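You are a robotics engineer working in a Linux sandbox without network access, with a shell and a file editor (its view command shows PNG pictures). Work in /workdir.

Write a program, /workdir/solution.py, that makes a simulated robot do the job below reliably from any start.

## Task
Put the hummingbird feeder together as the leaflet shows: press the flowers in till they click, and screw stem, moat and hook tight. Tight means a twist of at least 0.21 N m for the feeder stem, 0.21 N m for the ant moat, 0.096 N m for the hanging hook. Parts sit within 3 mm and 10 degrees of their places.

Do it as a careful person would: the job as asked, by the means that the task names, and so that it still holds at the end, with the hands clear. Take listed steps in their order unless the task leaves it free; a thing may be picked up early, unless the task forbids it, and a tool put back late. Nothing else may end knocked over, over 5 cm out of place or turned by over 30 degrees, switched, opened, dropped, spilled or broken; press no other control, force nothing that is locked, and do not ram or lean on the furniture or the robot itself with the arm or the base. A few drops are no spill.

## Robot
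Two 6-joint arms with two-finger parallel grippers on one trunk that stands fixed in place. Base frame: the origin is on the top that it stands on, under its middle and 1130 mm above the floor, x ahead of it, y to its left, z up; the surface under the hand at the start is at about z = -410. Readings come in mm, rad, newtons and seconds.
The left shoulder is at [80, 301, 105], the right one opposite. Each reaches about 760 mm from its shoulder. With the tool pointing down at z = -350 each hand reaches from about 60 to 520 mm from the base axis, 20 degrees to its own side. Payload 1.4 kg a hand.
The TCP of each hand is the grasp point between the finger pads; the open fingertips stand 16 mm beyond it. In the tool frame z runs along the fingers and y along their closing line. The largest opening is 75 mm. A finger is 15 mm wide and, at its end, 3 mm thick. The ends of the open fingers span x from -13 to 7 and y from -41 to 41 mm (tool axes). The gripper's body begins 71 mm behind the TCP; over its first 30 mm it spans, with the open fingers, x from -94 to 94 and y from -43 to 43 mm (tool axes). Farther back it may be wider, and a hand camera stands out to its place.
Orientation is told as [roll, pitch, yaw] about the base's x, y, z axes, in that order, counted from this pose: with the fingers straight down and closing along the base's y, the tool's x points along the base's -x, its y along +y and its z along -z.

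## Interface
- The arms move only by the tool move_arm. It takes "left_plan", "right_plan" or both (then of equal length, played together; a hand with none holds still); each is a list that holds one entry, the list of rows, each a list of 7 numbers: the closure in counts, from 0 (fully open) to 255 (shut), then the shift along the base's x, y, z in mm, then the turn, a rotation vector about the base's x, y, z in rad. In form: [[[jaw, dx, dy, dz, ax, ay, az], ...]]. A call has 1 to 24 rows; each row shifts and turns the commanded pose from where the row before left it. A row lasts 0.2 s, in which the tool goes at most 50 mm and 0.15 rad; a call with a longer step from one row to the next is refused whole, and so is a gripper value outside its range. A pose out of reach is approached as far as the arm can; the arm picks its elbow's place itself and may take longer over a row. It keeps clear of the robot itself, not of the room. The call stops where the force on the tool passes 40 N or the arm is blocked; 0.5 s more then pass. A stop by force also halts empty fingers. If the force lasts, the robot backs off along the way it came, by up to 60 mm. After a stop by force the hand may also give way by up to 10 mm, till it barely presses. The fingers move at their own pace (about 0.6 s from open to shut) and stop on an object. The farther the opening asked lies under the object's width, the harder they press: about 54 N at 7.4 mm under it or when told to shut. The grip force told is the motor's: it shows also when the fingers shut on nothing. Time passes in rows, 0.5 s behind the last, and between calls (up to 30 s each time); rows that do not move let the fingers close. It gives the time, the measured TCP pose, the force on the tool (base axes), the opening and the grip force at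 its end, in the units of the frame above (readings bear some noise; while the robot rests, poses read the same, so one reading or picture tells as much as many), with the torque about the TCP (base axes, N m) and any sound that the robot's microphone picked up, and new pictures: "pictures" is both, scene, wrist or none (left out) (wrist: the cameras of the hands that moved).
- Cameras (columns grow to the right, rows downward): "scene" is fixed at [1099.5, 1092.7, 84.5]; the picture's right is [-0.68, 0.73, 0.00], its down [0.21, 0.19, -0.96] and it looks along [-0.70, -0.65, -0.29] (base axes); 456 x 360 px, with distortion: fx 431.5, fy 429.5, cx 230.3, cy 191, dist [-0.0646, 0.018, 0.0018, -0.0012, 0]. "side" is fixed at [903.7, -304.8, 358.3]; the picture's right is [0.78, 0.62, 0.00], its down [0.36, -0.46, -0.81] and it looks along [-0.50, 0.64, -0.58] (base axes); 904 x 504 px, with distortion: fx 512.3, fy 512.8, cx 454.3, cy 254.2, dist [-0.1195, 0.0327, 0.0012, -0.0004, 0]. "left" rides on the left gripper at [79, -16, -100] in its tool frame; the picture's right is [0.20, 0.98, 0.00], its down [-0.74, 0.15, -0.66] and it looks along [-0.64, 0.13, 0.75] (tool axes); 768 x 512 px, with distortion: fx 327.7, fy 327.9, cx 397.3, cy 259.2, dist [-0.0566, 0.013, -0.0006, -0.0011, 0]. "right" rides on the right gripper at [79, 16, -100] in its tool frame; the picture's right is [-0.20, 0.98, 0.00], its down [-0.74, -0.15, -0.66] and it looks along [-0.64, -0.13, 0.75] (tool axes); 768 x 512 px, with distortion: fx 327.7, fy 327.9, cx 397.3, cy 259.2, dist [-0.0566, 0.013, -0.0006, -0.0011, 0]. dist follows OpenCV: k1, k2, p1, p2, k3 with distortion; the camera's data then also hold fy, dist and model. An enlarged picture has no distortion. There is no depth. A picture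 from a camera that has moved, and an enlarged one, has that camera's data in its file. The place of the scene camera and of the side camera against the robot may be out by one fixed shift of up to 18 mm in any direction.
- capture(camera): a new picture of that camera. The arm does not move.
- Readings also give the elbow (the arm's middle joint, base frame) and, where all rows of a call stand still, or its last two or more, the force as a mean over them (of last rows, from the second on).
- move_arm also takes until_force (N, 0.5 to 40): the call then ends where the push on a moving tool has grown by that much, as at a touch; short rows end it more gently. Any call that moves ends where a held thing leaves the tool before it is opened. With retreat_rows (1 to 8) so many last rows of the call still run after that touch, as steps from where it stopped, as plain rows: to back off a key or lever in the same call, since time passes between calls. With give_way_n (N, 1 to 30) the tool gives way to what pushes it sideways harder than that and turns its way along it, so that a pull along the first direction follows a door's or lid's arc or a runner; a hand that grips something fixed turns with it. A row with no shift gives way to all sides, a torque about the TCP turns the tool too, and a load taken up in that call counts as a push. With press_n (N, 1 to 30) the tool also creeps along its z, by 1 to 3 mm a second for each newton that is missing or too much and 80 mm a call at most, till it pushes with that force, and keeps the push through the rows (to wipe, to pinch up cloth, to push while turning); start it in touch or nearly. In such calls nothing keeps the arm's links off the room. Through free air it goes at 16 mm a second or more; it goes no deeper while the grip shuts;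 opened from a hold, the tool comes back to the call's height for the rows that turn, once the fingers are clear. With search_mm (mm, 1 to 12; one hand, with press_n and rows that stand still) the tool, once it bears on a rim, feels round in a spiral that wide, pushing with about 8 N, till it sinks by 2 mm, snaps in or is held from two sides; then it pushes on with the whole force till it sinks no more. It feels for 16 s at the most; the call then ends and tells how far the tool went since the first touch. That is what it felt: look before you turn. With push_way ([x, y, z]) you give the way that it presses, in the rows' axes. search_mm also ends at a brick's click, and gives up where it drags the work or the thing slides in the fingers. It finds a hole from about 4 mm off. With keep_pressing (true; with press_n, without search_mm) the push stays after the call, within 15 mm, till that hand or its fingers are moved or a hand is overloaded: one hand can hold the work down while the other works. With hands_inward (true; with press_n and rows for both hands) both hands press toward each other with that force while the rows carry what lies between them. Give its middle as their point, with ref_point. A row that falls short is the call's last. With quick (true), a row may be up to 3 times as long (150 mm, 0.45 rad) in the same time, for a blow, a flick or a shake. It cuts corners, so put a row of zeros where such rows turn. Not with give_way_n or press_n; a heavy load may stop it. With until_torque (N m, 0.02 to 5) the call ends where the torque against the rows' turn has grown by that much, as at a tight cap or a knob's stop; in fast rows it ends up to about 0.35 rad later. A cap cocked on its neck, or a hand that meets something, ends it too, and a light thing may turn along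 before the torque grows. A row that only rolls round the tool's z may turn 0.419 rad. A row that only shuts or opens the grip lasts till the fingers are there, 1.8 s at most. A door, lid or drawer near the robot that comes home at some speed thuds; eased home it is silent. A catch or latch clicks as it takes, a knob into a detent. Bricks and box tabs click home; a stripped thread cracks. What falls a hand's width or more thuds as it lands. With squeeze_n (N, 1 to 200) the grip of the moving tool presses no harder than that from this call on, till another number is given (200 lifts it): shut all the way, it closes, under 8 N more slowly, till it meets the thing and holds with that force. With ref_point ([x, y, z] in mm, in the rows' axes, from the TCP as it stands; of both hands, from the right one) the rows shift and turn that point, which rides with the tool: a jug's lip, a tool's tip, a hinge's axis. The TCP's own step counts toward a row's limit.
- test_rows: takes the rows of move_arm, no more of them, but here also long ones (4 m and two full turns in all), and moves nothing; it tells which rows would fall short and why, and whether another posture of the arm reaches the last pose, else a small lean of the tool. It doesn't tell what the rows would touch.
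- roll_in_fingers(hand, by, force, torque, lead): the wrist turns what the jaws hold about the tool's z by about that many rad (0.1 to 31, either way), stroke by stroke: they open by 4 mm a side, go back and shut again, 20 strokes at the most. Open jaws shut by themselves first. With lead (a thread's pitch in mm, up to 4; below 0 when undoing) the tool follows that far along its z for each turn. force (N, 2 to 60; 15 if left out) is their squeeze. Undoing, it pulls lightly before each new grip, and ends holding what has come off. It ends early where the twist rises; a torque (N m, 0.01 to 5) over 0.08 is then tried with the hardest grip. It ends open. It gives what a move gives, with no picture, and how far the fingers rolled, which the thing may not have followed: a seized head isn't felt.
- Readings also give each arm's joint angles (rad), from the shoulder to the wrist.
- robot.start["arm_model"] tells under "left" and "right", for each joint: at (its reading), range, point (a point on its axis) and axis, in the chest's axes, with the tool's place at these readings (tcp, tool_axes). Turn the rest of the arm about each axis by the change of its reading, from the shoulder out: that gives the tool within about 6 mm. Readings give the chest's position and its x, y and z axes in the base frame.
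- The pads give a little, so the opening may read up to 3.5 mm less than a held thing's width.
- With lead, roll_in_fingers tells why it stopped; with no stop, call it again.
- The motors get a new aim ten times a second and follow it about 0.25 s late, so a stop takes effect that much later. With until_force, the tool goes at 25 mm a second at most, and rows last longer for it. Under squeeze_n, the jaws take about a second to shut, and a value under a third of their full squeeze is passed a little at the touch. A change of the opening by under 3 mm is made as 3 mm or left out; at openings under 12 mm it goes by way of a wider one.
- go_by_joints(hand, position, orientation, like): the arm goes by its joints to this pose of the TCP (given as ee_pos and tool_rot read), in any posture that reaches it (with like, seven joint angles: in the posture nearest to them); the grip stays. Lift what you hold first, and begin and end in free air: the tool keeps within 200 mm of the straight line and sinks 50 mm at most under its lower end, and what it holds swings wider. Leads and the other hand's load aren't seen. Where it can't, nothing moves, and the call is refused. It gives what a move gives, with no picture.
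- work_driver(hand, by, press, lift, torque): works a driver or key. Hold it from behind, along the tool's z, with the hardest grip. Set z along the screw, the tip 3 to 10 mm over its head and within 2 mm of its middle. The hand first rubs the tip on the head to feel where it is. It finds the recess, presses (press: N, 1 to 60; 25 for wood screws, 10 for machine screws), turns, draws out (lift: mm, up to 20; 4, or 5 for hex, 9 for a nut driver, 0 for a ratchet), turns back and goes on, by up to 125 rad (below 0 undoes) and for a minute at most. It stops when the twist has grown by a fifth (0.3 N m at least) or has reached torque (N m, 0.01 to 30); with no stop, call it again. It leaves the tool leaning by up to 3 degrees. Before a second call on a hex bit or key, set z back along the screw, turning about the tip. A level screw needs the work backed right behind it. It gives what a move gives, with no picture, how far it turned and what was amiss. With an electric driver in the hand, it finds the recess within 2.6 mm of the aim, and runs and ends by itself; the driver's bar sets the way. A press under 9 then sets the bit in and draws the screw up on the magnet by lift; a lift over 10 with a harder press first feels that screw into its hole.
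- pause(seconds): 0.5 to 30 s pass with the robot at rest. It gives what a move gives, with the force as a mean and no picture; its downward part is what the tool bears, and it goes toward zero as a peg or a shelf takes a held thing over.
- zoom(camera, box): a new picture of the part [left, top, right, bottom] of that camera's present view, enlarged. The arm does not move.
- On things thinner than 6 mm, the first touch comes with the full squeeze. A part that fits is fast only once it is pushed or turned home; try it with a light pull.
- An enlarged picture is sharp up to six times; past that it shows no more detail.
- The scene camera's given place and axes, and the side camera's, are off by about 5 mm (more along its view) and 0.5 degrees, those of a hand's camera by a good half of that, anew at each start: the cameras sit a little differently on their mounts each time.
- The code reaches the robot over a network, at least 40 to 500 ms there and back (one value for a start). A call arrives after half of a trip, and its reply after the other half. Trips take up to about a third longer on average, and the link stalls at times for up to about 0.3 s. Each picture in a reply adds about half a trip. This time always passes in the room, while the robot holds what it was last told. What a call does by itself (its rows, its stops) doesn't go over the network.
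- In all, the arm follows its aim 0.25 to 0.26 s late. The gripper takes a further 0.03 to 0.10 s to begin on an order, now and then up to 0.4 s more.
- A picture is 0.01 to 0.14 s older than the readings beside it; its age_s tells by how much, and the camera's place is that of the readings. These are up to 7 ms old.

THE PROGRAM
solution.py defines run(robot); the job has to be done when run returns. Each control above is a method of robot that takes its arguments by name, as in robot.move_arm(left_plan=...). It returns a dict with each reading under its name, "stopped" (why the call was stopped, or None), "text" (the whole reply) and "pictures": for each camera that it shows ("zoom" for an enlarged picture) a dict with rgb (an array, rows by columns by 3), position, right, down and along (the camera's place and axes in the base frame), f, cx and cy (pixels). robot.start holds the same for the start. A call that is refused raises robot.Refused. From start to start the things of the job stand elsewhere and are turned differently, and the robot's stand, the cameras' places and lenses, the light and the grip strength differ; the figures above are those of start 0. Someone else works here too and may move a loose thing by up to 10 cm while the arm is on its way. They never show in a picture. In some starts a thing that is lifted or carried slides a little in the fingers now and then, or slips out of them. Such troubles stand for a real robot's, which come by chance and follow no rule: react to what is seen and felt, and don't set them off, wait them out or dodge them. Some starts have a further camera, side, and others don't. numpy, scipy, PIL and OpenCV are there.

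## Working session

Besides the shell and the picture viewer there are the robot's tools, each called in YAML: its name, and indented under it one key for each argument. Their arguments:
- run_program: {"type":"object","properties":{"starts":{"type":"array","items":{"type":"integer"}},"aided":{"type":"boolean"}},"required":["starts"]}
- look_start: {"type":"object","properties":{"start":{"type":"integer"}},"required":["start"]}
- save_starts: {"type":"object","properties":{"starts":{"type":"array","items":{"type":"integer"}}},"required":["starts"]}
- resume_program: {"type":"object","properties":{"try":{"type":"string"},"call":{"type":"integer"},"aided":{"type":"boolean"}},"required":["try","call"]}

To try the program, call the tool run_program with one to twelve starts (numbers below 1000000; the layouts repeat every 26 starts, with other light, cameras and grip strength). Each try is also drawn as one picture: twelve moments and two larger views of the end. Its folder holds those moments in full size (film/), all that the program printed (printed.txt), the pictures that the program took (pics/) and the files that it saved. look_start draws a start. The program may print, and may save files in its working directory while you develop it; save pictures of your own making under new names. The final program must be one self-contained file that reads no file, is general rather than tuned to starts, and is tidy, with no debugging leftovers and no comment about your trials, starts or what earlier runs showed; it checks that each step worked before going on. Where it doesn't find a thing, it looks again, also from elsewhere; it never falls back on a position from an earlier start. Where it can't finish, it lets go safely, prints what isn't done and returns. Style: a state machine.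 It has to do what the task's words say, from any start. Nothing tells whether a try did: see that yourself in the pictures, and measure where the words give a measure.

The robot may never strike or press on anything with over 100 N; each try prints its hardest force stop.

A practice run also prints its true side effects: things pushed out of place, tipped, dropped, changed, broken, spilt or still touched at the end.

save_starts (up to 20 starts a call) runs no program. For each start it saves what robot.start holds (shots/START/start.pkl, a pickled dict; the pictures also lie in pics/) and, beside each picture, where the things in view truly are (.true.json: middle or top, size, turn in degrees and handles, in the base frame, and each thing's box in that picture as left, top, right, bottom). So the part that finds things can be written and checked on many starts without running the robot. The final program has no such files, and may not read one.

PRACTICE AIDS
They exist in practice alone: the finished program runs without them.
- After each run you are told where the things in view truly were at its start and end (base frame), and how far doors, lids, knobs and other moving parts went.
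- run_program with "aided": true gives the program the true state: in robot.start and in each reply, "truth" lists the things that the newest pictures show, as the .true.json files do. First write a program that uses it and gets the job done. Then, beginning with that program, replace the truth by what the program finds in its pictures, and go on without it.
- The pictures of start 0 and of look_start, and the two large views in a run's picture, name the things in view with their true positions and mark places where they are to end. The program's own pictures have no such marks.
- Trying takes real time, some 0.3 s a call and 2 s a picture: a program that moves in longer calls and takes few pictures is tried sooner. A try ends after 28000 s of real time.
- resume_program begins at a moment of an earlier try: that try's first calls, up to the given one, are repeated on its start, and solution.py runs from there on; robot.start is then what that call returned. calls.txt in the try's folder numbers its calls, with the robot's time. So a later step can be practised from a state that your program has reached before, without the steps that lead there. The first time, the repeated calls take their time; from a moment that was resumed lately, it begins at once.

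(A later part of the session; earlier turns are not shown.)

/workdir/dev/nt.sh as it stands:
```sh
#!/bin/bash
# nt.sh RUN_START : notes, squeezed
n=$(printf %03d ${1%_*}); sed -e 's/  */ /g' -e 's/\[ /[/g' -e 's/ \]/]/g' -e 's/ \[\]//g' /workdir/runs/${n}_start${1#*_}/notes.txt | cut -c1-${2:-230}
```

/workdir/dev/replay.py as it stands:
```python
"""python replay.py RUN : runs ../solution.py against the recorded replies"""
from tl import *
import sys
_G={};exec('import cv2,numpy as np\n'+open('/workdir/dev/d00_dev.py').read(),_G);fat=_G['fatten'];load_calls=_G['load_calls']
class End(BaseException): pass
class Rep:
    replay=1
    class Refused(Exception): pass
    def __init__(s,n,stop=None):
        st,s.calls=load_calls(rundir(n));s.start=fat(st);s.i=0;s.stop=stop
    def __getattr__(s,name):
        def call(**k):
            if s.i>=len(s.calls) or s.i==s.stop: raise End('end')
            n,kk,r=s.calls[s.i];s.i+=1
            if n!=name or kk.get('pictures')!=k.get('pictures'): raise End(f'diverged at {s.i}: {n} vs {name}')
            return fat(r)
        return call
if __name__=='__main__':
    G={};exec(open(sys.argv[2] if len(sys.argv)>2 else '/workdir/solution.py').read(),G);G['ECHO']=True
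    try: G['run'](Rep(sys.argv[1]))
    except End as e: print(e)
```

```bash
cd /workdir/dev; cat p70_plan.py p80_bench.py
```

```text
# ---------------------------------------------------------------- planning

# How a part is held: distance of the hold from its axis, height of the fingertips on it, width
# there, opening on the way, and the tilt of the hand that suits it best.
Grip = namedtuple("Grip", "offset z width opening tilt")
GRIPS = {
    "ring": Grip(88.2, 1.0, 4, 16, 0.0), "guard": Grip(0, 5.5, 26, 42, 0.0),
    "cover": Grip(0, 12.5, 28, 44, 0.0), "flower": Grip(0, 13.0, 24, 33, 0.3),
    "stem": Grip(0, 68.0, 22, 40, 0.0), "shade": Grip(0, 26.5, 26, 42, 0.0),
    "moat": Grip(0, 11.0, 48, 64, 0.0), "hook": Grip(0, 42.0, 3.6, 44, 0.2),
    "stud": Grip(0, 2.0, 5.8, 24, 0.0),
}
# The same for a part that has tumbled; z is the point of its axis that the fingers close on.
HOLDS = {kind: grip._replace(z=grip.z + 4) for kind, grip in GRIPS.items()} | {
    "stem": Grip(0, 52.0, 10, 32, 0.0), "hook": Grip(0, 6.5, 20, 38, 0.0)}
CAMERA_ARM = np.array(list(itertools.product((-15, 98), (-32, 6), (-128, -88))))
SHELF = (170, -45)                         # front and underside of the top that the robot stands on
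WRIST = circle(33, 0, 8).repeat(2, 0) + np.tile([(-44, 0, -100), (-44, 0, -170)], (8, 1))


def planes(points):
    return np.unique(ConvexHull(points).equations.round(3), axis=0)


class Room:
    """Tells how far the hand, with what it holds, stays from some parts and from the table."""

    def __init__(self, hand, parts, opening, load=None):
        self.hand = hand
        self.clouds = [(part, part.pose(surface(part.kind))) for part in parts]
        self.pieces = [*hand_pieces(opening), CAMERA_ARM, WRIST]
        if load is not None:
            rim = circle(load.radius, 0, 12) * 1.04
            self.pieces.append(load.pose(np.vstack([rim, rim + UP * load.height])))
        self.planes = [planes(piece) for piece in self.pieces]

    def gaps(self, joints):
        """The gap between each piece of the hand and the parts, in mm; last, that of the wrist."""
        tool = self.hand.build.tool(joints)
        near = [cloud for part, cloud in self.clouds
                if np.linalg.norm(part.middle - tool([0, 0, -60])) < part.size + 210]
        points = np.vstack([*near, [[0, 0, 1e4]]])
        local = tool.inverse(points)
        gaps = [np.max(local @ faces[:, :3].T + faces[:, 3], 1).min() for faces in self.planes]
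        _, centres, axes = self.hand.chain.frames(joints)
        motors = np.array([centres[3], centres[4] + 25 * axes[4], (centres[2] + 2 * centres[3]) / 3])
        return np.r_[gaps, np.linalg.norm(points[:, None] - motors, axis=2).min() - 58]

    def cramp(self, joints):
        """A price for a posture in which the hand works close to things; inf if it would hit them."""
        tool = self.hand.build.tool(joints)
        gaps = self.gaps(joints)
        fingers, rest = gaps[1:3].min(), np.delete(gaps, [1, 2]).min()
        corners = tool(np.vstack([HOUSING, CAMERA_ARM]))
        if tool(np.vstack(self.pieces[1:5]))[:, 2].min() < TABLE_Z:
            return np.inf
        rest = min(rest, corners[:, 2].min() - TABLE_Z)
        if fingers < -2 or rest < 5 or self.headroom(joints) < 12:
            return np.inf
        leaflet = np.min(corners[:, 0] + 0.8 * (corners[:, 2] - TABLE_Z)) - 240
        stretch = max(0, 0.75 - joints[2])
        return (1 / np.clip(fingers, 1.5, 6) + 3 * max(0, 1.5 - fingers) + 4 / min(rest, 30)
                + max(0, -leaflet) / 15 + 4 * stretch ** 2)

    def headroom(self, joints):
        """The gap between the hand, the elbow or the wrist and the top that the robot stands on."""
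        x, _, z = self.hand.build.tool(joints)(np.vstack([HOUSING, CAMERA_ARM, WRIST])).T
        motors = np.maximum(0, self.hand.chain.frames(joints)[1][2:4] - [SHELF[0], 0, 0])
        return min(np.maximum(x - SHELF[0], SHELF[1] - z).min(),
                   np.min(np.hypot(motors[:, 0], motors[:, 2]) - [52, 48]))

    def free(self, path, floor):
        corners = np.vstack(self.pieces)
        return all(self.hand.build.tool(joints)(corners)[:, 2].min() > floor
                   and self.gaps(joints).min() > 14 for joints in path)

    def route(self, pose, floor):
        """Postures that take the hand to a pose, over floor and whatever is in the way."""
        hand = self.hand
        start, goal = hand.pose, hand.posture(pose)
        if goal is None:
            return []
        low, high = sorted([start.p[2], pose.p[2]])
        for level in [*np.arange(high, 0, 15), *np.arange(high - 15, low, -15)]:
            up = hand.line(hand.joints, start.shifted(UP * max(0, level - start.p[2])), 22)
            down = hand.line(goal, pose.shifted(UP * max(0, level - pose.p[2])), 18)
            if up and down:
                across = hand.sweep(up[-1], down[-1])
                path = up + up[-1:] + across + down[::-1] + [goal]
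                if self.free(across, floor) and min(map(self.headroom, path)) > 6:
                    return path
        return []


def best_posture(hand, room, choices, rises=(0, 25, 70)):
    """Of some (price, tool pose) choices, the cheapest that can be reached from above."""
    best = (np.inf, None)
    for price, pose in sorted(choices, key=lambda choice: choice[0]):
        if price + 0.3 >= best[0]:
            break
        joints, worst = hand.guess(pose), 0.0
        for rise in rises:
            joints = hand.build.solve(pose.shifted(UP * rise), joints, margin=0.12)
            worst = np.inf if joints is None else max(worst, room.cramp(joints))
            if price + worst >= best[0]:
                break
        else:
            best = (price + worst, pose)
    return best[1]


def grip_for(part):
    return (GRIPS if part.upright else HOLDS)[part.kind]


def grasp_pose(part, heading, tilt, side=1):
    """The tool's pose on a part; the jaws close across the heading."""
    grip, corner = grip_for(part), 3 * abs(np.sin(tilt))
    R = turn(UP * heading) @ turn([0, -tilt, 0]) @ DOWNWARD
    point = part.pose(UP * grip.z + side * grip.offset * R[:, 1] @ part.pose.R * [1, 1, 0])
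    if part.upright:
        point[2] += corner
    else:
        point += 5 * R[:, 2]
        point[2] = max(point[2], max(part.lowest, TABLE_Z) + 1 + corner)
    return Pose(point - R @ PAD_END, R)


def grasp_choices(hand, part):
    """(price, tool pose) for the ways in which a part can be taken."""
    spin, axis = part.pose.spin, part.pose.axis
    headings = {"ring": spin + np.radians(np.arange(0, 360, 60)),
                "flower": spin + np.radians(np.arange(18, 360, 36)),
                "hook": spin + np.radians(np.add.outer([0, 180], [-30, -15, 0, 15, 30]).ravel())}
    outward = hand.bearing(part.pose.p)
    headings = headings.get(part.kind, outward + np.radians(np.arange(-105, 106, 15)))
    if abs(axis[2]) < 0.96 and part.kind != "ring":
        headings = np.arctan2(axis[1], axis[0]) + np.add.outer([0, np.pi], np.arange(-3, 4) * 0.22).ravel()
    for heading in headings[np.abs(wrap(headings - outward)) < 2.0]:
        for tilt in np.radians(np.arange(-15 if part.upright else -40, 61, 5)):
            for side in (1, -1) if part.kind == "ring" else (1,):
                pose = grasp_pose(part, heading, tilt, side)
                if part.upright:
                    askew = abs(np.sin(heading - spin)) if part.kind == "hook" else 0
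                    price = 1.5 * abs(tilt - GRIPS[part.kind].tilt) + askew
                else:
                    askew = abs(pose.R[:, 1] @ axis)
                    price = 2 * angle_between(pose.axis, -axis) + 2 * askew + 6 * askew ** 2
                yield price + 0.15 * abs(wrap(heading - outward)), pose


def place_choices(hand, seat, place):
    """(price, tool pose) for putting a held part at a place, turned any way about its axis."""
    tool = Pose(place.p, turn_onto(UP, place.axis)) @ seat.inverse
    for yaw in np.radians(np.arange(-105, 106, 15)):
        yield 0.15 * abs(yaw), tool.turned(
            turn(place.axis * (hand.bearing(place.p) + yaw - heading_of(tool))), place.p)


def rest_choices(hand, held, others):
    """(price, tool pose) for setting a held part, given in tool axes, down on a free spot.

    What cannot be stood up is laid down with its top toward the arm, for a better grasp.
    """
    points = np.vstack([part.pose(surface(part.kind)) for part in others])[:, :2]
    spots = []
    for bearing, distance in itertools.product(np.radians(np.arange(-50, 51, 10)), (320, 360, 400, 440)):
        place = hand.chain.points[0] * [1, 1, 0] + turn(UP * bearing) @ [distance, 0, TABLE_Z]
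        free = min(np.linalg.norm(points - place[:2], axis=1).min(), place[0] - TABLE[0, 0]) - held.radius
        spots += [(40 / min(free, 100) + max(0, 390 - place[0]) / 30, place)] if free > 25 else []
    for crowding, place in sorted(spots, key=lambda entry: entry[0])[:12]:
        for price, pose in place_choices(hand, held.pose, Pose(place)):
            back = rotvec(turn_onto(pose.axis, -UP))
            most = np.linalg.norm(back)
            laid = [lean for lean in most - np.array([0, 0.3, 0.6, 0.75, 0.9]) if lean > held.tipping + 0.25]
            stood = [] if laid and held.kind == "flower" else np.linspace(0, 0.7 * held.tipping, 4)
            for lean in [*stood, *laid]:
                leaning = pose.turned(turn(unit(back) * lean), place)
                part = Part(held.kind, leaning @ held.pose)
                x, y, _ = part.pose.axis @ turn(UP * hand.bearing(place))
                awkward = 3 * lean / held.tipping
                if lean in laid:
                    awkward = 5 + lean + 8 * max(0, lean - 1.5) + 2 * abs(np.arctan2(abs(y), x) - 2.2)
                yield price + crowding + awkward, leaning.shifted(UP * (TABLE_Z - part.lowest))

# ---------------------------------------------------------------- what stands where

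HOLDER_LIFT = 5.0                          # how high the flowers stand in their holder
NUDGE = 115.0                              # how far someone may have moved a thing


def standing(kind, place):
    return Part(kind, Pose([*place[:2], TABLE_Z + (HOLDER_LIFT if kind == "flower" else 0)]))


class Bench:
    """The feeder so far, the loose parts whose places are known, and those yet to be found."""

    def __init__(self, views, landmarks):
        self.feeder = [part for part in landmarks if part.kind == "dish"]
        self.loose = but(landmarks, *self.feeder)
        self.holder = []
        found = [part.kind for part in landmarks]
        self.unseen = [standing(step.kind, TABLE.mean(0)) for step in STEPS if step.kind not in found]
        if not self.feeder:
            raise Setback("the dish is not in sight")
        for kind in dict.fromkeys(part.kind for part in self.unseen):
            self.seek(views, kind)

    @property
    def things(self):
        return self.feeder + self.loose

    @property
    def obstacles(self):
        return self.things + self.holder

    @property
    def top(self):
        """The height of the feeder as it is so far."""
        return max(part.pose.p[2] + part.height for part in self.feeder)

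    @property
    def floor(self):
        """The height above which no loose part is met, wherever it may have been moved."""
        return TABLE_Z + 14 + max(part.height for part in self.loose + self.unseen + self.feeder[:1])

    @property
    def stud(self):
        return Part("stud", Pose([*self.feeder[0].pose.p[:2], self.top - 10]))

    def way_out(self):
        """The shift that takes the feeder to a roomy place well before the robot's shelf."""
        here = self.feeder[0].pose.p
        points = np.vstack([part.pose(surface(part.kind)) for part in self.loose + self.holder] + [UP])

        def merit(shift):
            room = np.linalg.norm((points - here - shift)[:, :2], axis=1).min()
            return min(room, 125) - 0.05 * np.linalg.norm(shift)

        return max((np.array([x - here[0], y, 0]) for x in (320, 340, 360) for y in range(-80, 81, 20)),
                   key=merit)

    def lies_on_feeder(self, part):
        return np.linalg.norm((part.middle - self.feeder[0].middle)[:2]) < 90

    def found(self, part, view):
        if part.upright:
            part.pose = part.pose.levelled(part.middle)
            if part.kind in MARKS:
                find_spin(view, part)
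            if part.kind == "flower" and abs(part.pose.p[2] - TABLE_Z - HOLDER_LIFT) < 2:
                self.holder = [standing("socket", part.pose.p)] + [
                    old for old in self.holder if np.linalg.norm(old.pose.p - part.pose.p) > 20]
        if part in self.unseen:
            self.unseen.remove(part)
            self.loose.append(part)

    def lose(self, part):
        self.feeder, self.loose = but(self.feeder, part), but(self.loose, part)
        self.unseen.append(standing(part.kind, part.middle))

    def seek(self, views, kind):
        """Seeks the unseen parts of a kind, standing upright anywhere; tells if any is found."""
        alike = [part for part in self.unseen if part.kind == kind]
        view = search(views, alike[0], self.things)
        if view:
            self.found(alike[0], view)
            for view in [view, *views]:
                self.seek_near(view, [p for p in alike if p in self.unseen], alike[0].pose.p)
        return view is not None

    def seek_fallen(self, views, part, centre):
        """Seeks a part in any pose about a centre; tells whether it is found."""
        if not find_attitude(views, part, self.things, centre):
            return False
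        if part.upright and any(np.linalg.norm((socket.middle - part.middle)[:2]) < 9
                                for socket in self.holder):
            part.pose = standing(part.kind, part.middle).pose
        self.found(part, max(views, key=lambda view: view.frames(centre, -20)))
        return True

    def seek_near(self, view, parts, place=None):
        """Seeks parts round a place, or else round their own; returns those that it finds."""
        seen = []
        for part in parts:
            known = but(self.things, *but(parts, *seen))
            trial = copy.copy(part) if place is None else standing(part.kind, place)
            if measure(view.without(known), trial, known, NUDGE).good:
                part.pose = trial.pose
                self.found(part, view)
                seen.append(part)
            elif place is not None:
                break
        return seen

    def see_loose(self, view, place):
        """Measures the loose parts round a place anew; returns those that are seen."""
        near = [part for part in self.loose if np.linalg.norm(part.pose.p - place) < 170
                and view.frames(part.middle, 0)]
        upright = [part for part in near if part.upright]
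        seen = [part for part in upright if measure(view, part, but(self.things, part), 8).good]
        for part in seen:
            self.found(part, view)
        seen += self.seek_near(view, but(upright, *seen))
        seen += [part for part in but(near, *upright) if see_tumbled(view, part, but(self.things, part))]
        return seen + self.seek_near(view, [p for p in self.unseen if p.kind == "flower"], place)

    def see_feeder(self, view, held=(), close=False):
        """Measures the feeder anew and tells whether it is seen.

        The ring and the shade have some play. So the ring counts only where too little else is in
        sight, and so does the shade once the moat is on.
        """
        first = self.feeder[0].pose
        seats = [first.inverse @ part.pose for part in self.feeder]
        playing = ["ring"] + ["shade" for part in self.feeder if part.kind == "moat"]
        core = [part for part in self.feeder if part.kind not in playing]
        cover = [part for part in core if part.kind == "cover"]
        for radius in (0,) if close else (0, 20, NUDGE):
            start = first
            if radius:
                start = first.shifted(spot(view.without(held), self.feeder, radius)[0])
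                self.put_feeder(start, seats)
                if cover:
                    trial = copy.copy(cover[0])
                    find_spin(view, trial)
                    start = start.turned(trial.pose.R @ cover[0].pose.R.T)
            for parts, sink in ((core, 0.05), (self.feeder, 2.0))[:1 if close else 2]:
                self.put_feeder(start, seats)
                result = fit(view, parts, [*but(self.things, *parts), *held], 1.5 if close else 5,
                             np.array([3, 3, sink]), 0.002, 0.002 if close or not cover else 0.06)
                note("   feeder", radius, close, len(parts), result.share, round(result.length), first.step_to(result.pose)[:3], np.degrees(first.step_to(result.pose)[5]), truth(core[0]))
                if result.good and result.length > (15 if close else 80):
                    pose = result.pose.levelled(result.pose(UP * 50))
                    self.put_feeder(pose.shifted(UP * (first.p[2] - pose.p[2])), seats)
                    return True
            self.put_feeder(first, seats)
        return False

    def shift_feeder(self, shift):
        for part in self.feeder:
            part.pose = part.pose.shifted(shift * [1, 1, 0])

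    def put_feeder(self, pose, seats):
        for part, seat in zip(self.feeder, seats):
            part.pose = pose @ seat
```

```bash
cd /workdir/dev; ./nt.sh 28_220 | awk -F'[][]' '$2>=420 && $2<=470'
```

```text
[420] down [-1.18 0.94 0.19] [1. -4. 2. 3. -1. -2.] [-1. 1. -1. -1. -1. -1.]
[421] lower (-1.2, 0) 36.00 [-0.65 -0.62 36.22] T(330 295 z36 y24 t0) 
[422] lower (-1.2, 0) 32.67 [-1.01 -0.35 33.47] T(329 295 z33 y24 t0) 
[423] lower (-1.2, 0) 29.33 [-0.85 -0.15 30.44] T(330 295 z30 y24 t0) 
[424] lower (-1.2, 0) 26.00 [2.26 -0.4 29.69] T(330 295 z30 y24 t0) 
[424] == PRESS flower
[426] press 10 6.60 [-1.19 -0.26 30.25] T(330 295 z30 y24 t1) 
[427] press 15 10.10 [-1.66 -0.57 29.93] T(330 295 z30 y24 t1) 
[428] press 20 16.20 [-2.36 -1.26 29.77] T(330 295 z30 y24 t1) 
[429] ! ['heard: snap']
[429] press 25 20.00 [-3.12 -1.61 28.49] T(330 295 z29 y24 t1) heard: snap
[430] == RELEASE flower
[433] == CHECK flower
[434] feeder 0 False 9 0.65 1108 [-1. -0.45 0.01] -0.33 T(317 333 z0 y92 t0)
[434] check 0.85 [-0.3 -0.51 -0.] [1.73 -0.13] 0.61 T(330 295 z29 y24 t0) T(317 333 z0 y92 t0)
[434] == CHOOSE None
[434] == APPROACH stem
[437] down [-1.52 1.11 -1.73] [0. -4. 2. 6. 0. -2.] [-1. 1. -1. -1. -1. -1.]
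[438] look 80 [-0.55 6.92 -0.11] -0.00 yaw 0.00 tilt 10.00 T(535 285 z0 y91 t0)
[439] down [3.25 0.18 -1.79] [0. -3. 3. 5. -0. -1.] [-1. 1. -1. 1. -1. -1.]
[440] look 25 [-0.04 0.18 -0.37] -0.00 yaw 0.00 tilt 10.00 T(535 285 z0 y91 t0)
[440] == GRASP stem
[441] down [1.39 -0.18 -1.33] [0. 2. -6. 4. 0. 0.] [-1. 1. -1. 1. -1. -1.]
[442] down [-1.49 -0.6 -3.05] [0. 4. -7. -0. -0. -0.] [-1. 1. -1. 1. -1. -1.]
[443] down [-0.83 -0.3 0.35] [1. 9. -12. 0. 1. 0.] [-1. 1. -1. 1. -1. -1.]
[444] at grasp [1.47 0.09 0.96] T(535 285 z0 y91 t0)
[445] ! ['heard: thud']
[445] closed 0.00 T(979 246 z-663 y104 t170)
[445] SETBACK the fingers missed the stem
[445] == RECOVER stem
[449] == CHOOSE stem
[449] == SEEK stem
[469] votes stem 0.13 [245. 364. -400.]
```

```bash
cd /workdir/dev; ./nt.sh 28_220 | head -60; ls ../runs/028_start220 ../runs/028_start220/pics | head -100; cat rp.py; cat d00_dev.py
```

```text
[1] == SURVEY None
[46] survey [1, 2, 2, 4, 3, 6, 3, 2, 3, 5, 6, 4, 6, 3, 1] 12 3.29
[46] survey [1, 2, 2, 4, 3, 6, 2, 2, 3, 3, 6, 4, 6, 3, 1] 12 1.75
[46] bench [('dish', 'T(315 332 z0 y92 t0)'), ('ring', 'T(289 139 z0 y95 t0)'), ('guard', 'T(479 132 z0 y74 t0)'), ('cover', 'T(305 503 z0 y83 t0)'), ('shade', 'T(372 689 z0 y107 t0)'), ('moat', 'T(499 -13 z0 y59 t0)'), ('stem', '
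[46] == CHOOSE None
[46] == APPROACH ring
[50] down [-0.88 0.69 -0.] [0. 0. 0. 0. 0. 0.] [-1. 1. -1. -1. -1. -1.]
[51] look 80 [-0.03 -1.28 0.88] -23.65 yaw -38.63 tilt -0.00 T(289 139 z0 y95 t0)
[53] down [0.37 1.36 0.63] [-0. -0. 2. -1. -0. -1.] [-1. 1. -1. -0.6 -1. -1.]
[54] look 25 [1.71 2.37 0.61] -24.35 yaw 27.19 tilt -0.00 T(289 139 z0 y95 t0)
[54] == GRASP ring
[55] down [1.29 -0.32 0.28] [-0. -1. 2. 0. 1. 1.] [-1. 1. -1. 1. -1. -1.]
[56] down [0.4 -0.24 -0.55] [-1. -2. 2. -1. 2. 1.] [-1. 1. -1. 1. -1. -1.]
[57] at grasp [-0.11 0.34 -3.01] T(289 139 z0 y95 t0)
[58] closed 2.90 T(291 136 z0 y93 t0)
[60] held 3 0.67 [3.43 -0.03 0.02] [0.29 0.09] T(290 137 z44 y93 t0) [300.53 133.53 45.04]
[60] held 12 0.89 [2.4 -1.45 2.29] [-0.29 1.] T(290 137 z44 y93 t0) [299.5 132.11 47.32]
[60] == CARRY ring
[60] DROP ring 0
[62] SETBACK the ring has slipped out of the fingers
[62] == RECOVER ring
[63] LOST T(290 137 z0 y93 t0) [263.96 52.65 66.11]
[66] == CHOOSE ring
[66] == SEEK ring
[77] == CHOOSE ring
[77] == APPROACH ring
[81] down [-0.67 1.68 0.5] [-1. -1. 1. -3. 2. 1.] [-1. 1. -1. -1. -1. -1.]
[82] look 80 [0.64 -0.03 0.5] -26.15 yaw 24.45 tilt -0.00 T(290 137 z0 y93 t0)
[83] down [-0.93 1.27 0.62] [-0. -1. 1. 1. 2. 3.] [-1. 1. -1. -0.6 -1. -1.]
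[84] look 25 [-91.96 -23.58 0.4] -27.52 yaw 24.50 tilt -0.00 T(196 115 z0 y93 t0)
[86] down [-0.19 -0.55 -0.5] [-1. -2. 3. 1. 2. 3.] [-1. 1. -1. -1. -1. -1.]
[87] look 80 [-3.69 -3.43 0.68] -25.93 yaw -49.08 tilt -0.00 T(196 115 z0 y93 t0)
[88] down [-0.21 -0.15 -0.11] [0. -1. 1. 3. 2. 2.] [-1. 1. -1. -0.9 -1. -1.]
[89] resized ring 0.78 [-0.04 2.22 4.9]
[89] look 25 [-2.38 -0.75 -0.] -25.62 yaw -46.89 tilt -0.00 T(196 115 z0 y93 t0)
[89] == GRASP ring
[90] down [0.31 -0.95 -0.29] [1. -1. -0. 3. 3. 2.] [-1. 1. -1. -0.3 -1. -1.]
[91] at grasp [-0.1 0.44 -1.74] T(196 115 z0 y93 t0)
[92] closed 3.80 T(196 103 z0 y101 t0)
[94] held 3 0.13 [-1.35 -3.08 -0.] [1.62 -1.06] T(195 104 z43 y100 t1) [200.86 102.64 45.6]
[94] held 12 0.94 [0.99 -8.17 3.42] [-0.62 0.6] T(195 104 z43 y100 t1) [203.2 97.55 49.02]
[94] == CARRY ring
[96] down [-1.16 -1.56 0.27] [2. 0. -2. 4. 4. 3.] [-1. 1. -1. -1. -1. -1.]
[97] held 3 0.65 [-0.68 0.38 -0.02] [0.3 0.25] T(312 333 z83 y-168 t2) [322.36 330.41 83.48]
[97] held 12 0.67 [-0.51 0.24 -0.52] [0.2 -0.05] T(312 333 z83 y-168 t2) [322.53 330.27 82.97]
[97] feeder 0 False 1 0.73 252 [3.03 0.58 0.] 0.00 T(315 332 z0 y92 t0)
[97] == INSERT ring
[98] down [0.06 -1.24 0.51] [3. -0. -0. 3. 3. 3.] [-1. 1. -1. -1. -1. -1.]
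[99] held 3 0.66 [0.04 -0.01 -0.01] [0.06 0.02] T(315 334 z42 y-168 t2) [324.85 330.38 41.91]
[99] held 12 0.68 [0.2 -0.15 -0.51] [-0.08 -0.29] T(315 334 z42 y-168 t2) [325.01 330.24 41.41]
[99] feeder 0 False 1 0.66 257 [-0.37 -0.57 -0.] -0.00 T(315 332 z0 y92 t0)
[100] down [-0.3 -0.21 0.1] [3. -1. 1. 3. -0. 3.] [-1. 1. -1. -1. -1. -1.]
[101] lower (0, 0) 31.50 [0.43 -0.04 30.99] T(316 332 z31 y-168 t2) 
[102] lower (0, 0) 28.00 [1.11 0.46 27.74] T(317 332 z28 y-168 t2) 
[103] lower (0, 0) 24.50 [1.38 0.44 23.32] T(317 333 z24 y-168 t2) 
[104] lower (0, 0) 21.00 [0.94 -0.05 20.46] T(317 332 z21 y-168 t2) 
[105] lower (0, 0) 17.50 [0.51 -0.52 19.41] T(316 332 z20 y-168 t1) 
[106] lower (0, 0) 14.00 [0.57 -0.11 18.14] T(317 332 z19 y-168 t1) 
[106] == RELEASE ring
[109] == CHECK ring
../runs/028_start220:
calls.pkl
calls.txt
film
film.png
notes.txt
pics
printed.txt
solution.py

../runs/028_start220/pics:
000_left.json
000_left.png
000_right.json
000_right.png
000_scene.json
000_scene.png
000_side.json
000_side.png
004_left.json
004_left.png
006_zoom.json
006_zoom.png
008_zoom.json
008_zoom.png
011_zoom.json
011_zoom.png
013_left.json
013_left.png
016_left.json
016_left.png
020_left.json
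020_left.png
023_left.json
023_left.png
025_left.json
025_left.png
028_left.json
028_left.png
031_left.json
031_left.png
033_left.json
033_left.png
036_left.json
036_left.png
038_left.json
038_left.png
041_zoom.json
041_zoom.png
043_zoom.json
043_zoom.png
045_zoom.json
045_zoom.png
048_left.json
048_left.png
050_left.json
050_left.png
053_left.json
053_left.png
055_left.json
055_left.png
058_left.json
058_left.png
065_left.json
065_left.png
069_left.json
069_left.png
076_left.json
076_left.png
087_left.json
087_left.png
090_left.json
090_left.png
092_left.json
092_left.png
095_left.json
095_left.png
097_left.json
097_left.png
103_left.json
103_left.png
105_left.json
105_left.png
109_left.json
109_left.png
111_left.json
111_left.png
117_left.json
117_left.png
121_left.json
121_left.png
123_left.json
123_left.png
135_left.json
135_left.png
140_left.json
140_left.png
142_left.json
142_left.png
150_left.json
from replay import *
def program(echo=True):
    G={};exec(''.join(open(f).read() for f in sorted(glob.glob('/workdir/dev/p[0-9][0-9]_*.py'))+['/workdir/dev/d00_dev.py']),G);G['ECHO']=echo;return G
globals().update({k:v for k,v in program().items() if not k.startswith('__')})
def truth_parts(T):
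    P=[]
    for t in T:
        k=t['name'].split()[-1];k='flower' if k=='port' else k
        if k in SHAPES and k!='holder': P.append(Part(k,Pose([*t['centre'][:2],t['foot_top_z'][0]],turn([0,0,np.radians(t['yaw'])]))))
    return P
def draw(view,rgb,parts,others=(),sc=1,reach=4):
    im=cv2.resize(rgb,None,fx=sc,fy=sc,interpolation=cv2.INTER_CUBIC)
    for p in parts:
        e=Edges(view,[p],[q for q in [*parts,*others] if q is not p],1.5)
        if len(e.points)<2: continue
        e.search(reach);m=e.misfit(e.points)
        for uv,f,d in zip(view.project(e.points),e.found,m):
            cv2.circle(im,tuple(((uv+0.5)*sc*16-8).astype(int)),14,(0,255,0) if f and abs(d)<1.5 else (0,0,255),-1,cv2.LINE_AA,4)
    return im
def recorded(run):
    """hand (calibrated), parts, and for each call (1-based): (tool pose, view or None, rgb, truth, reply)"""
    import os
    r=Rep(run);park_right_arm(r);H=Hand(r);f=rundir(run)+'/cal.pkl'
    if os.path.exists(f):
        e,H.table_colour,P=pickle.load(open(f,'rb'));H.build=Build(H.chain,H.build.read_mount,e);parts=[Part(k,Pose(p)) for k,p in P]
    else:
        views,parts=survey(H)[:2];pickle.dump((H.build.errors,H.table_colour,[(p.kind,p.pose.p) for p in parts]),open(f,'wb'))
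    H.joints=np.array(r.start['left_joint angles'])[REAL_JOINTS];C={};T=None
    for i,(n,k,rep) in enumerate(r.calls):
        if 'left_joint angles' in rep and n!='zoom' and n!='capture': H.read(rep)
        T=rep.get('truth') or T
        C[i+1]=(H.pose,H.opening,rep,T)
    def get(i):
        tool,op,rep,T=C[i];pic=list(fat(rep)['pictures'].values())[0];return H.view(pic,tool,op),pic['rgb'],tool
    return H,{p.kind:p for p in parts},C,get
def outline(view,rgb,parts,others=(),sc=1,box=None):
    """all visible contours"""
    im=cv2.resize(rgb,None,fx=sc,fy=sc,interpolation=cv2.INTER_CUBIC);eye=view.pose.p
    for p in parts:
        pts=p.contours(eye,3/view.scale(p.middle)/sc*2)[0];t=first_hit([*parts,*others],eye,unit(pts-eye))[0];pts=pts[t>np.linalg.norm(pts-eye,axis=1)-0.8]
        for uv in view.project(pts): cv2.circle(im,tuple(((uv+0.5)*sc*16-8).astype(int)),10,(0,255,255),-1,cv2.LINE_AA,4)
    return im if box is None else im[box[1]*sc:box[3]*sc,box[0]*sc:box[2]*sc]

import pickle,traceback,time,sys,base64,zlib
np.set_printoptions(precision=2,suppress=True,linewidth=200)
NOTES=[];CALLS=[]
def note(*a):
    t=f"[{len(CALLS)}] "+" ".join(f"{x:.2f}" if isinstance(x,float) else str(x) for x in a);NOTES.append(t)
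    if ECHO: print(t)
ECHO=False
def slim(r):
    r=dict(r)
    if r.get('pictures'): r['pictures']={k:dict(v,rgb=None) for k,v in r['pictures'].items()}
    return r
RESUME=None
def fatten(r):
    r=dict(r)
    if r.get('pictures'): r['pictures']={k:dict(v,rgb=(cv2.imread(v['rgb']) if isinstance(v['rgb'],str) else cv2.imdecode(np.frombuffer(v['rgb'],np.uint8),1))[:,:,::-1].copy()) for k,v in r['pictures'].items()}
    return r
def load_calls(d):
    import glob,os
    st,calls,*parent=pickle.load(open(d+'/calls.pkl','rb'))
    if parent:
        k=0
        if parent[0]:
            st,old=load_calls('/workdir/runs/'+parent[0][0]);k=parent[0][1];calls[:k]=old[:k]
        else:
            for c,v in st['pictures'].items(): v['rgb']=d+'/pics/000_%s.png'%c
        F=[f for f in sorted(glob.glob(d+'/pics/*.png'),key=lambda f:int(os.path.basename(f).split('_')[0])) if not os.path.basename(f).startswith('000_')]
        P=[v for c in calls[k:] for v in c[2].get('pictures',{}).values()]
        assert len(F)==len(P),(len(F),len(P))
        for f,v in zip(F,P): v['rgb']=f
    return st,calls
class Spy:
    def __init__(s,robot):
        s.robot=robot;s.start=robot.start;s.Refused=robot.Refused;s.old=[]
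        if RESUME and not getattr(type(robot),'replay',0):
            st,calls=load_calls('/workdir/runs/'+RESUME[0]);s.start=fatten(st);s.old=calls[:RESUME[1]]
        s.truth=s.start.get('truth')
    def __getattr__(s,name):
        def call(**k):
            if len(CALLS)<len(s.old):
                n,kk,r=s.old[len(CALLS)];r=fatten(r)
                if n!=name or kk!=k: NOTES.append('[%d] DIFFERS'%len(CALLS))
                k=kk
            else: r=getattr(s.robot,name)(**k)
            CALLS.append((name,k,slim(r)))
            if r.get('truth'): s.truth=r['truth'];TRUTH.clear();TRUTH.update(enumerate(r['truth']))
            odd=[l[:150] for l in r.get('text','').split('\n') if (l.startswith(('stopped','heard')) or 'out of reach' in l) and 'as much as was asked' not in l]
            if odd: note('!',odd)
            return r
        return call
def spied(fn):
    def run(robot):
        spy=Spy(robot)
        try: fn(spy)
        except Exception: note(traceback.format_exc());print(NOTES[-1][-1200:])
        if not getattr(type(robot),'replay',0):
            import resource;note('cpu',time.process_time(),'MB',resource.getrusage(0).ru_maxrss//1000);pickle.dump((slim(spy.start),CALLS,RESUME),open('calls.pkl','wb'));open('notes.txt','w').write("\n".join(NOTES)+"\n")
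    return run
TRUTH={}
def truth(part):
    T=[t for t in TRUTH.values() if t['name'].split()[-1]==('port' if part.kind=='flower' else part.kind)]
    if not T: return ''
    t=min(T,key=lambda t:np.linalg.norm(np.array(t['centre'][:2])-part.pose.p[:2]))
    return "T(%d %d z%d y%d t%d)"%(*t['centre'][:2],np.mean(t['foot_top_z'])+410-(59 if part.kind=='hook' else part.height)/2+0.5,t['yaw'],t['tilt'])
```

```bash
cd /workdir/dev; cat p30_vision.py p60_survey.py
```

```text
# ---------------------------------------------------------------- pictures

def tone(colour):
    """Hue shares and a lightly weighted brightness, so that shadows change it little."""
    total = colour.sum(-1, keepdims=True) + 0.06
    return np.concatenate([(colour + 0.02) / total, 0.08 * np.log(total)], -1)


TONES = tone(np.array(list(COLOURS.values())))
ALIKE = {"yellow": ["brass"], "brass": ["yellow"], "white": ["clear"], "clear": ["white"]}


class View:
    """One picture with its camera; colours are relative to the table top's."""

    def __init__(self, picture, pose, table_colour):
        self.pose = pose
        self.focal = np.array([picture["f"], picture.get("fy", picture["f"])])
        self.centre = np.array([picture["cx"], picture["cy"]])
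        self.dist = np.array(picture.get("dist", np.zeros(5)), float)
        self.colour = cv2.GaussianBlur(picture["rgb"].astype(np.float32), (0, 0), 0.8)
        self.colour /= np.float32(table_colour)
        self.size = np.array(self.colour.shape[1::-1])
        self.hidden = np.zeros(self.colour.shape[:2], np.uint8)
        scores = tone(self.colour) @ np.float32(TONES.T) - np.float32((TONES ** 2).sum(1) / 2)
        self.nearest = scores.argmax(-1).astype(np.uint8)

    def project(self, points):
        q = self.pose.inverse(points)
        depth = np.maximum(q[..., 2], 1.0)
        x, y = np.clip(q[..., 0] / depth, -3, 3), np.clip(q[..., 1] / depth, -3, 3)
        k1, k2, p1, p2, k3 = self.dist
        r2 = x * x + y * y
        gain = 1 + r2 * (k1 + r2 * (k2 + r2 * k3))
        return self.centre + self.focal * np.stack(
            [x * gain + 2 * p1 * x * y + p2 * (r2 + 2 * x * x),
             y * gain + 2 * p2 * x * y + p1 * (r2 + 2 * y * y)], -1)

    def rays(self, pixels):
        matrix = np.diag([*self.focal, 1.0])
        matrix[:2, 2] = self.centre
        flat = cv2.undistortPoints(np.reshape(pixels, (-1, 1, 2)).astype(float), matrix, self.dist)
        return unit(np.c_[flat[:, 0], np.ones(len(flat))] @ self.pose.R.T)

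    def scale(self, point):
        """Pixels to the millimetre at a point."""
        return self.focal[0] / max(self.pose.inverse(point)[2], 20.0)

    def frames(self, point, margin):
        """Whether a point lies in the picture, or less than margin (mm) outside it."""
        beyond = np.abs(self.project(point) - self.size / 2) - self.size / 2
        return self.pose.inverse(point)[2] > 40 and beyond.max() < margin * self.scale(point)

    def shows(self, pixels):
        inside = np.all((pixels >= 2) & (pixels < self.size - 3), axis=-1)
        u, v = np.moveaxis(np.clip(pixels, 0, self.size - 1).astype(int), -1, 0)
        return inside & (self.hidden[v, u] == 0)

    def sample(self, pixels):
        """Colours at a two-dimensional array of pixels."""
        return cv2.remap(self.colour, pixels.astype(np.float32), None, cv2.INTER_LINEAR,
                         borderMode=cv2.BORDER_REPLICATE)

    def hide(self, points):
        """Leaves out of account what lies behind the hull of these points."""
        if np.all(self.pose.inverse(points)[:, 2] > 5):
            outline = cv2.convexHull(self.project(points).round().astype(np.int32))
            cv2.fillConvexPoly(self.hidden, outline, 1)
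            cv2.polylines(self.hidden, [outline], True, 1, 4)

    def copy(self):
        view = copy.copy(self)
        view.hidden = self.hidden.copy()
        return view

    def without(self, parts):
        view = self.copy()
        for part in parts:
            view.hide(part.contours(self.pose.p, 8.0)[0])
        return view

    def has_colour(self, points, name, strictly=False):
        """For each point: 1 if it is seen in that colour, -1 if in another, 0 if it is not seen."""
        right = np.isin(COLOUR_NAMES, [name] + ([] if strictly else ALIKE.get(name, [])))
        pixels = self.project(points) + 0.5
        u, v = np.moveaxis(np.clip(pixels, 0, self.size - 1).astype(int), -1, 0)
        return np.where(right[self.nearest[v, u]], 1, -1) * self.shows(pixels)


def spot(view, parts, radius, step=3.0):
    """Finds the level shift, within radius, for which the colours of some parts agree best.

    Returns that shift and the agreement, which is 1 at best.
    """
    eye, (middle, size) = view.pose.p, extent(parts)
    across = turn_onto(UP, unit(middle - eye))[:, :2]
    grid = np.mgrid[-1:1:48j, -1:1:48j].reshape(2, -1).T
    rays = unit(middle + 1.1 * (size + 6) * grid @ across.T - eye)
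    reach, colour, _ = first_hit(parts, eye, rays)
    hit = np.isfinite(reach)
    border = cv2.dilate(np.uint8(hit.reshape(48, 48)), np.ones((7, 7), np.uint8)).ravel() > hit
    points = eye + rays * np.where(hit, reach, np.linalg.norm(middle - eye))[:, None]
    colours, counts = np.unique(colour[hit], return_counts=True)
    groups = [(hit & (colour == c), c, np.sqrt(n)) for c, n in zip(colours, counts) if n > 8]
    total = sum(weight for *_, weight in groups)
    groups.append((border, colours[counts.argmax()], -total))
    offsets = np.arange(-(radius // step), radius // step + 1) * step
    shifts = np.stack(np.meshgrid(offsets, offsets, 0), -1).reshape(-1, 3)
    score = np.zeros(len(shifts))
    for chosen, c, weight in groups:
        probes = points[chosen]
        if len(probes):
            probes = probes[np.linspace(0, len(probes) - 1, min(len(probes), 50)).astype(int)]
            agreement = view.has_colour(shifts[:, None] + probes, COLOUR_NAMES[c], weight < 0)
            score += weight * agreement.mean(1)
    score /= 2 * total
    best = np.argmax(score - 0.03 * np.linalg.norm(shifts, axis=1) / radius)
    return shifts[best], score[best]


def find_spin(view, part):
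    """Turns the part about its axis till its marks agree with the view; tells how well they do."""
    points, colour, sign, symmetry = MARKS[part.kind]
    angles = np.arange(60) * 2 * np.pi / 60 / symmetry
    turned = np.array([points @ turn(UP * angle).T for angle in angles])
    score = sign * view.has_colour(part.pose(turned), colour).mean(1)
    peak = np.maximum(0, score - (score.max() + np.median(score)) / 2)
    peak *= np.abs(wrap(symmetry * (angles - angles[score.argmax()]))) < 1.3
    angle = np.angle(np.sum(peak * np.exp(1j * symmetry * angles))) / symmetry
    part.pose = part.pose @ Pose(R=turn(UP * angle))
    return (score.max() - score.min()) / 2


class Edges:
    """The changes of colour that some parts should cause in a view, and where they do."""

    def __init__(self, view, parts, others, spacing):
        eye = view.pose.p
        found = [part.contours(eye, spacing) for part in parts]
        points, tangents = (np.vstack(column) for column in zip(*found))
        seen = view.shows(view.project(points))
        points, tangents = points[seen], tangents[seen]
        across = unit(np.cross(points - eye, tangents))
        scene = [*parts, *others]
        t0, c0, _ = first_hit(scene, eye, unit(points - 0.08 * across - eye))
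        t1, c1, _ = first_hit(scene, eye, unit(points + 0.08 * across - eye))
        if parts[0].kind == "flower":          # the holder may lie behind it
            c0[np.isinf(t0)] = c1[np.isinf(t1)] = COLOUR_NAMES.index("wood")
        keep = (c0 != c1) & (np.minimum(t0, t1) > np.linalg.norm(points - eye, axis=1) - 2)
        self.view = view
        self.points = points[keep]
        self.change = TONES[c1[keep]] - TONES[c0[keep]]
        along = unit(view.project(self.points + 0.1 * tangents[keep]) - view.project(self.points))
        normal = along[:, ::-1] * [1, -1]
        aside = view.project(self.points + 0.1 * across[keep]) - view.project(self.points)
        self.normal = normal * np.sign(np.sum(normal * aside, 1))[:, None]

    def search(self, reach):
        """Looks for each edge up to reach pixels to either side of where it should be."""
        view = self.view
        offsets = np.arange(-int(reach) - 5, int(reach) + 6)
        start = view.project(self.points)
        line = start[:, None] + offsets[:, None] * self.normal[:, None]
        aside = 1.5 * (self.normal[:, ::-1] * [1, -1])[:, None]
        colour = sum(view.sample(line + k * aside) for k in (-1, 0, 1)) / 3
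        strength = np.sum(self.change ** 2, 1)
        level = np.einsum("nsk,nk->ns", tone(colour), self.change / strength[:, None])
        rise = (level[:, 4:] - level[:, :-4])[:, 3:-3] * view.shows(line[:, 5:-5])
        best = np.argmax(np.minimum(rise, 0.7 + 0.1 * rise)
                         * np.exp(-0.5 * (offsets[5:-5] / (1.2 * reach)) ** 2), 1)
        rows = np.arange(len(best))[:, None]
        self.found = rise[rows[:, 0], best] > 0.22
        window = colour[rows, best[:, None] + np.arange(1, 10)] ** 2
        span = window[:, -1] - window[:, 0]
        share = np.einsum("nsk,nk->ns", window - window[:, :1], span)
        share = np.clip(share / (np.sum(span ** 2, 1)[:, None] + 1e-9), 0, 1)
        offset = offsets[5 + best] + 4.5 - share.sum(1)
        self.pixels = start + offset[:, None] * self.normal
        self.weight = self.found * np.minimum(1, strength / 0.12 ** 2)
        self.plainness = np.minimum(1, strength / 0.04 ** 2) ** 2

    def misfit(self, points):
        return np.sum((self.view.project(points) - self.pixels) * self.normal, 1)


class Fit:
    """What a view tells of a pose: share and length of the edges that agree, and linear equations."""

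    def __init__(self, pose, share=0.0, length=0.0, equations=np.zeros((7, 7))):
        self.pose, self.share, self.length = pose, share, length
        self.good = share > 0.5
        self.equations = np.linalg.qr(equations, mode="r")[:6]

    def misfit(self, pose):
        return self.equations @ np.r_[self.pose.step_to(pose), 1]

    def slopes_about(self, point):
        """How the misfit grows with a shift, and with a turn about a point."""
        shift, twist = self.equations[:, :3], self.equations[:, 3:6]
        return np.c_[shift, twist + np.cross(self.pose.p - point, shift)]


def fit(view, parts, others=(), slack=6.0, shift=10.0, tilt=0.05, spin=0.01):
    """Moves the parts as one body onto their edges in the view.

    slack is how far (mm) they may be off in the picture; shift (mm), tilt and spin (rad) tell how
    well their pose is known. The first part's pose stands for the whole.
    """
    first = parts[0].pose
    seats = [first.inverse @ part.pose for part in parts]
    scale = view.scale(first.p)
    prior = np.diag(np.r_[np.ones(3) / np.square(shift), np.ones(3) / tilt ** 2])
    prior[3:, 3:] += np.outer(first.axis, first.axis) * (1 / spin ** 2 - 1 / tilt ** 2)
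    spacing = np.clip(max(part.shape[:, 2].max() for part in parts) / 16, 0.8, 3.0)
    reach = max(slack * scale, 4)
    for _ in range(int(np.ceil(np.log(reach / 4) / np.log(1.7))) + 2):
        edges = Edges(view, parts, others, spacing)
        if len(edges.points) < 12:
            return Fit(first)
        edges.search(reach)
        pose = parts[0].pose
        local = pose.inverse(edges.points)
        for cutoff in np.geomspace(1.5 * reach, max(reach / 2.5, 2.5), 4):
            error = edges.misfit(pose(local))
            slopes = np.stack([edges.misfit(pose.nudged(step)(local)) - error
                               for step in 1e-4 * np.eye(6)], 1) / 1e-4
            weight = edges.weight * np.maximum(0, 1 - (error / cutoff) ** 2) ** 2
            weight = weight / (0.5 * cutoff) ** 2 * min(1, 60 / (weight.sum() + 1e-9))
            information = slopes.T @ (weight[:, None] * slopes) + prior
            pull = slopes.T @ (weight * error) + prior @ first.step_to(pose)
            pose = pose.nudged(-np.linalg.solve(information, pull))
        for part, seat in zip(parts, seats):
            part.pose = pose @ seat
        reach = max(reach / 1.7, 4)
    error = edges.misfit(pose(local))
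    agreeing = edges.plainness[edges.found & (np.abs(error) < max(1.5, 0.5 * scale))].sum()
    return Fit(pose, agreeing / edges.plainness.sum(), agreeing * spacing,
               np.sqrt(weight)[:, None] * np.c_[slopes, error])


def measure(view, part, others, radius, sink=0.3, tilt=0.008):
    """Fits a part that stands within radius of where it is thought to be.

    It is left where it was unless the fit is good. A wide part may look a little too large or
    small; it is then fitted at another distance and slid back to its height.
    """
    before = part.pose
    if radius < 50 and not view.frames(part.middle, part.size / 3):
        return Fit(before)
    shift, score = spot(view, [part], radius) if radius else (0, 1)
    if score < (0.35 if radius > 50 and part.small else 0.15):
        return Fit(before)
    petalled = part.kind == "flower"
    for depth, start in itertools.product((sink,) if part.small or sink > 1 else (sink, 3.0),
                                          (shift, 0) if 0 < radius < 10 else (shift,)):
        part.pose, clear = before.shifted(start), view.copy()
        if part.kind == "hook":
            clear.hide(part.pose(WIRE_BALL))
        for slack in (5.0, 1.5):
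            if petalled:
                find_spin(clear, part)
            result = fit(clear, [part], others, slack, np.array([8, 8, depth]), tilt,
                         spin=0.2 if petalled else 0.01)
        if result.good and result.length > 1.5 * part.radius:
            if depth > sink:
                note("   resized", part.kind, result.share, part.pose.p - before.p)
                part.pose = part.pose.slid(part.middle - view.pose.p, before.p[2] - part.pose.p[2])
            return result
    part.pose = before
    return Fit(before)


def search(views, part, known, **leeway):
    """Seeks a part all over the table, apart from the known ones; returns a view that shows it."""
    found = []
    for view in views:
        masked = view.without(known)
        for x, y in itertools.product(range(250, 620, 120), range(-100, 870, 120)):
            trial = Part(part.kind, Pose([x, y, part.pose.p[2]], part.pose.R))
            if view.frames(trial.middle, 70):
                shift, score = spot(masked, [trial], 60, 4)
                found.append((score, trial.pose.shifted(shift), view))
    for score, pose, view in sorted(found, key=lambda entry: -entry[0])[:5]:
        trial = Part(part.kind, pose)
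        if score > 0.35 and measure(view, trial, known, 0, **leeway).good:
            part.pose = trial.pose
            return view
    return None


def find_fingertip(view, point):
    """The pixel of a dark fingertip near a point; the view is given in tool axes."""
    y, z = np.mgrid[-9:9:0.1, -18:12:0.1]
    plane = point + np.stack([0 * y, y, z], -1)
    colour = view.sample(view.project(plane))
    level = np.minimum(colour.max(-1) + 2 * np.ptp(colour, axis=-1), 1.0)
    dark = level < (np.percentile(level[:, :40], 20) + np.median(level[:, -40:])) / 2
    _, labels = cv2.connectedComponents(cv2.morphologyEx(np.uint8(dark), cv2.MORPH_OPEN,
                                                         np.ones((7, 7), np.uint8)))
    finger = labels == np.bincount(labels[:, :40].ravel(), dark[:, :40].ravel()).argmax()
    end = z[finger].max()
    cap = finger & (z > end - 0.8)
    if end > 11 or np.ptp(y[cap]) > 4.5:
        return None
    return view.project(point + [0, y[cap].mean(), end + 0.05])

# ---------------------------------------------------------------- getting one's bearings

# Outlooks: bearing (deg) and distance from the arm's base, height, yaw and tilt (deg) of the tool.
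CLOSE_UPS = [(48, 440, -240, 0, 10), (42, 400, -240, 80, 0), (20, 370, -230, -75, 0),
             (5, 280, -260, 0, 20), (0, 400, -240, 60, -15), (-15, 400, -230, 100, 0),
             (-40, 400, -250, 0, 0), (-35, 300, -240, -50, 15), (-25, 290, -250, 20, 25),
             (-5, 330, -270, 0, -5)]
OVERVIEW = [(-38, 300, -90, 0, -20), (-30, 330, -90, 0, -3), (0, 320, -90, 0, -5),
            (35, 350, -90, 0, -18), (42, 380, -90, 0, 0)]
LANDMARKS = ["dish", "ring", "guard", "cover", "shade", "moat", "stem"]


def park_right_arm(robot):
    shift = np.array([300, -250, 112]) - robot.start["right_ee_pos"]
    count = int(np.linalg.norm(shift) / 35) + 1
    robot.move_arm(right_plan=[[[0, *(shift / count).tolist(), 0, 0, 0]] * count])


def outlook_pose(hand, outlook):
    bearing, distance, z, yaw, tilt = outlook
    point = hand.chain.points[0] * [1, 1, 0] + turn(UP * np.radians(bearing)) @ [distance, 0, z]
    return Pose(point, hand.facing(point, np.radians(yaw), np.radians(tilt)))


def outlooks_round(hand, point, z):
    """Outlooks on a place on the table from three sides."""
    distance = np.linalg.norm((point - hand.chain.points[0])[:2])
    reach = np.clip(distance - 50, 300, 400)
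    return [(np.degrees(hand.bearing(point) + side * 110 / distance), reach, z, -40 * side,
             np.clip((distance - reach - 50) / 5, -20, 15)) for side in (-1, 0, 1)]


def visit(hand, outlook):
    """Takes a picture from an outlook; returns it with the joint readings."""
    joints = hand.posture(outlook_pose(hand, outlook))
    if joints is not None:
        hand.go(hand.sweep(hand.joints, joints) + [joints] * 4)
    return hand.picture(), hand.joints, hand.lean, hand.opening


def shot_view(hand, shot):
    picture, joints, lean, opening = shot
    return hand.view(picture, hand.build.tool(joints, lean), opening)


def table_colour(view):
    """The commonest colour on the part of the table before the arm."""
    points = np.stack(np.mgrid[260:500:6, 100:550:6, TABLE_Z:TABLE_Z + 1], -1).reshape(1, -1, 3)
    pixels = view.project(points)
    return np.median(view.sample(pixels)[view.shows(pixels)], 0)


def see_fingertips(hand):
    """Pixels of both fingertips at several openings, which tie the camera to the fingers."""
    tips = []
    for opening in (20, 48, 75):
        hand.set_opening(opening)
        picture = hand.robot.zoom(camera="left", box=[250, 120, 550, 320])["pictures"]["zoom"]
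        view = View(picture, hand.build.mount, hand.table_colour)
        for side in (-1, 1):
            point = (FINGERTIP + [0, hand.opening / 2, 0]) * [1, side, 1]
            pixel = find_fingertip(view, point)
            if pixel is not None:
                tips.append((view, point, pixel))
    return tips


def survey(hand):
    """Looks over the table and learns the arm's errors; returns the views, the newest first."""
    hand.table_colour = table_colour(shot_view(hand, visit(hand, OVERVIEW[2])))
    tips = see_fingertips(hand)
    shots = [visit(hand, outlook) for outlook in CLOSE_UPS]
    tips += see_fingertips(hand)
    shots += [visit(hand, outlook) for outlook in OVERVIEW]
    if len(tips) < 4:
        raise Setback("the fingertips cannot be made out")
    views = [shot_view(hand, shot) for shot in shots[len(CLOSE_UPS):]]
    parts = [Part(kind, Pose([0, 0, TABLE_Z])) for kind in LANDMARKS]
    places = {part.kind: part.pose.p for part in parts if search(views, part, [], sink=8, tilt=0.03)}
    for radius, sink, tilt in ((40, 8, 0.03), (8, 2, 0.01)):
        surveys = []
        for shot in shots:
            view = shot_view(hand, shot)
            parts = [Part(kind, Pose(place)) for kind, place in places.items()]
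            fits = {part.kind: measure(view, part, but(parts, part), radius, sink, tilt)
                    for part in parts}
            fits = {kind: result for kind, result in fits.items() if result.share > 0.65}
            if fits:
                surveys.append((shot[1], shot[2], view.pose, fits))
        if len(surveys) < 6:
            raise Setback("too few of the parts are in sight")
        hand.build, places, scatter = calibrate(hand.build, surveys, tips, places)
        note("survey", [len(s[3]) for s in surveys], len(tips), round(scatter, 2))
    return ([shot_view(hand, shot) for shot in shots[::-1]],
            [Part(kind, Pose(place)) for kind, place in places.items()])
```

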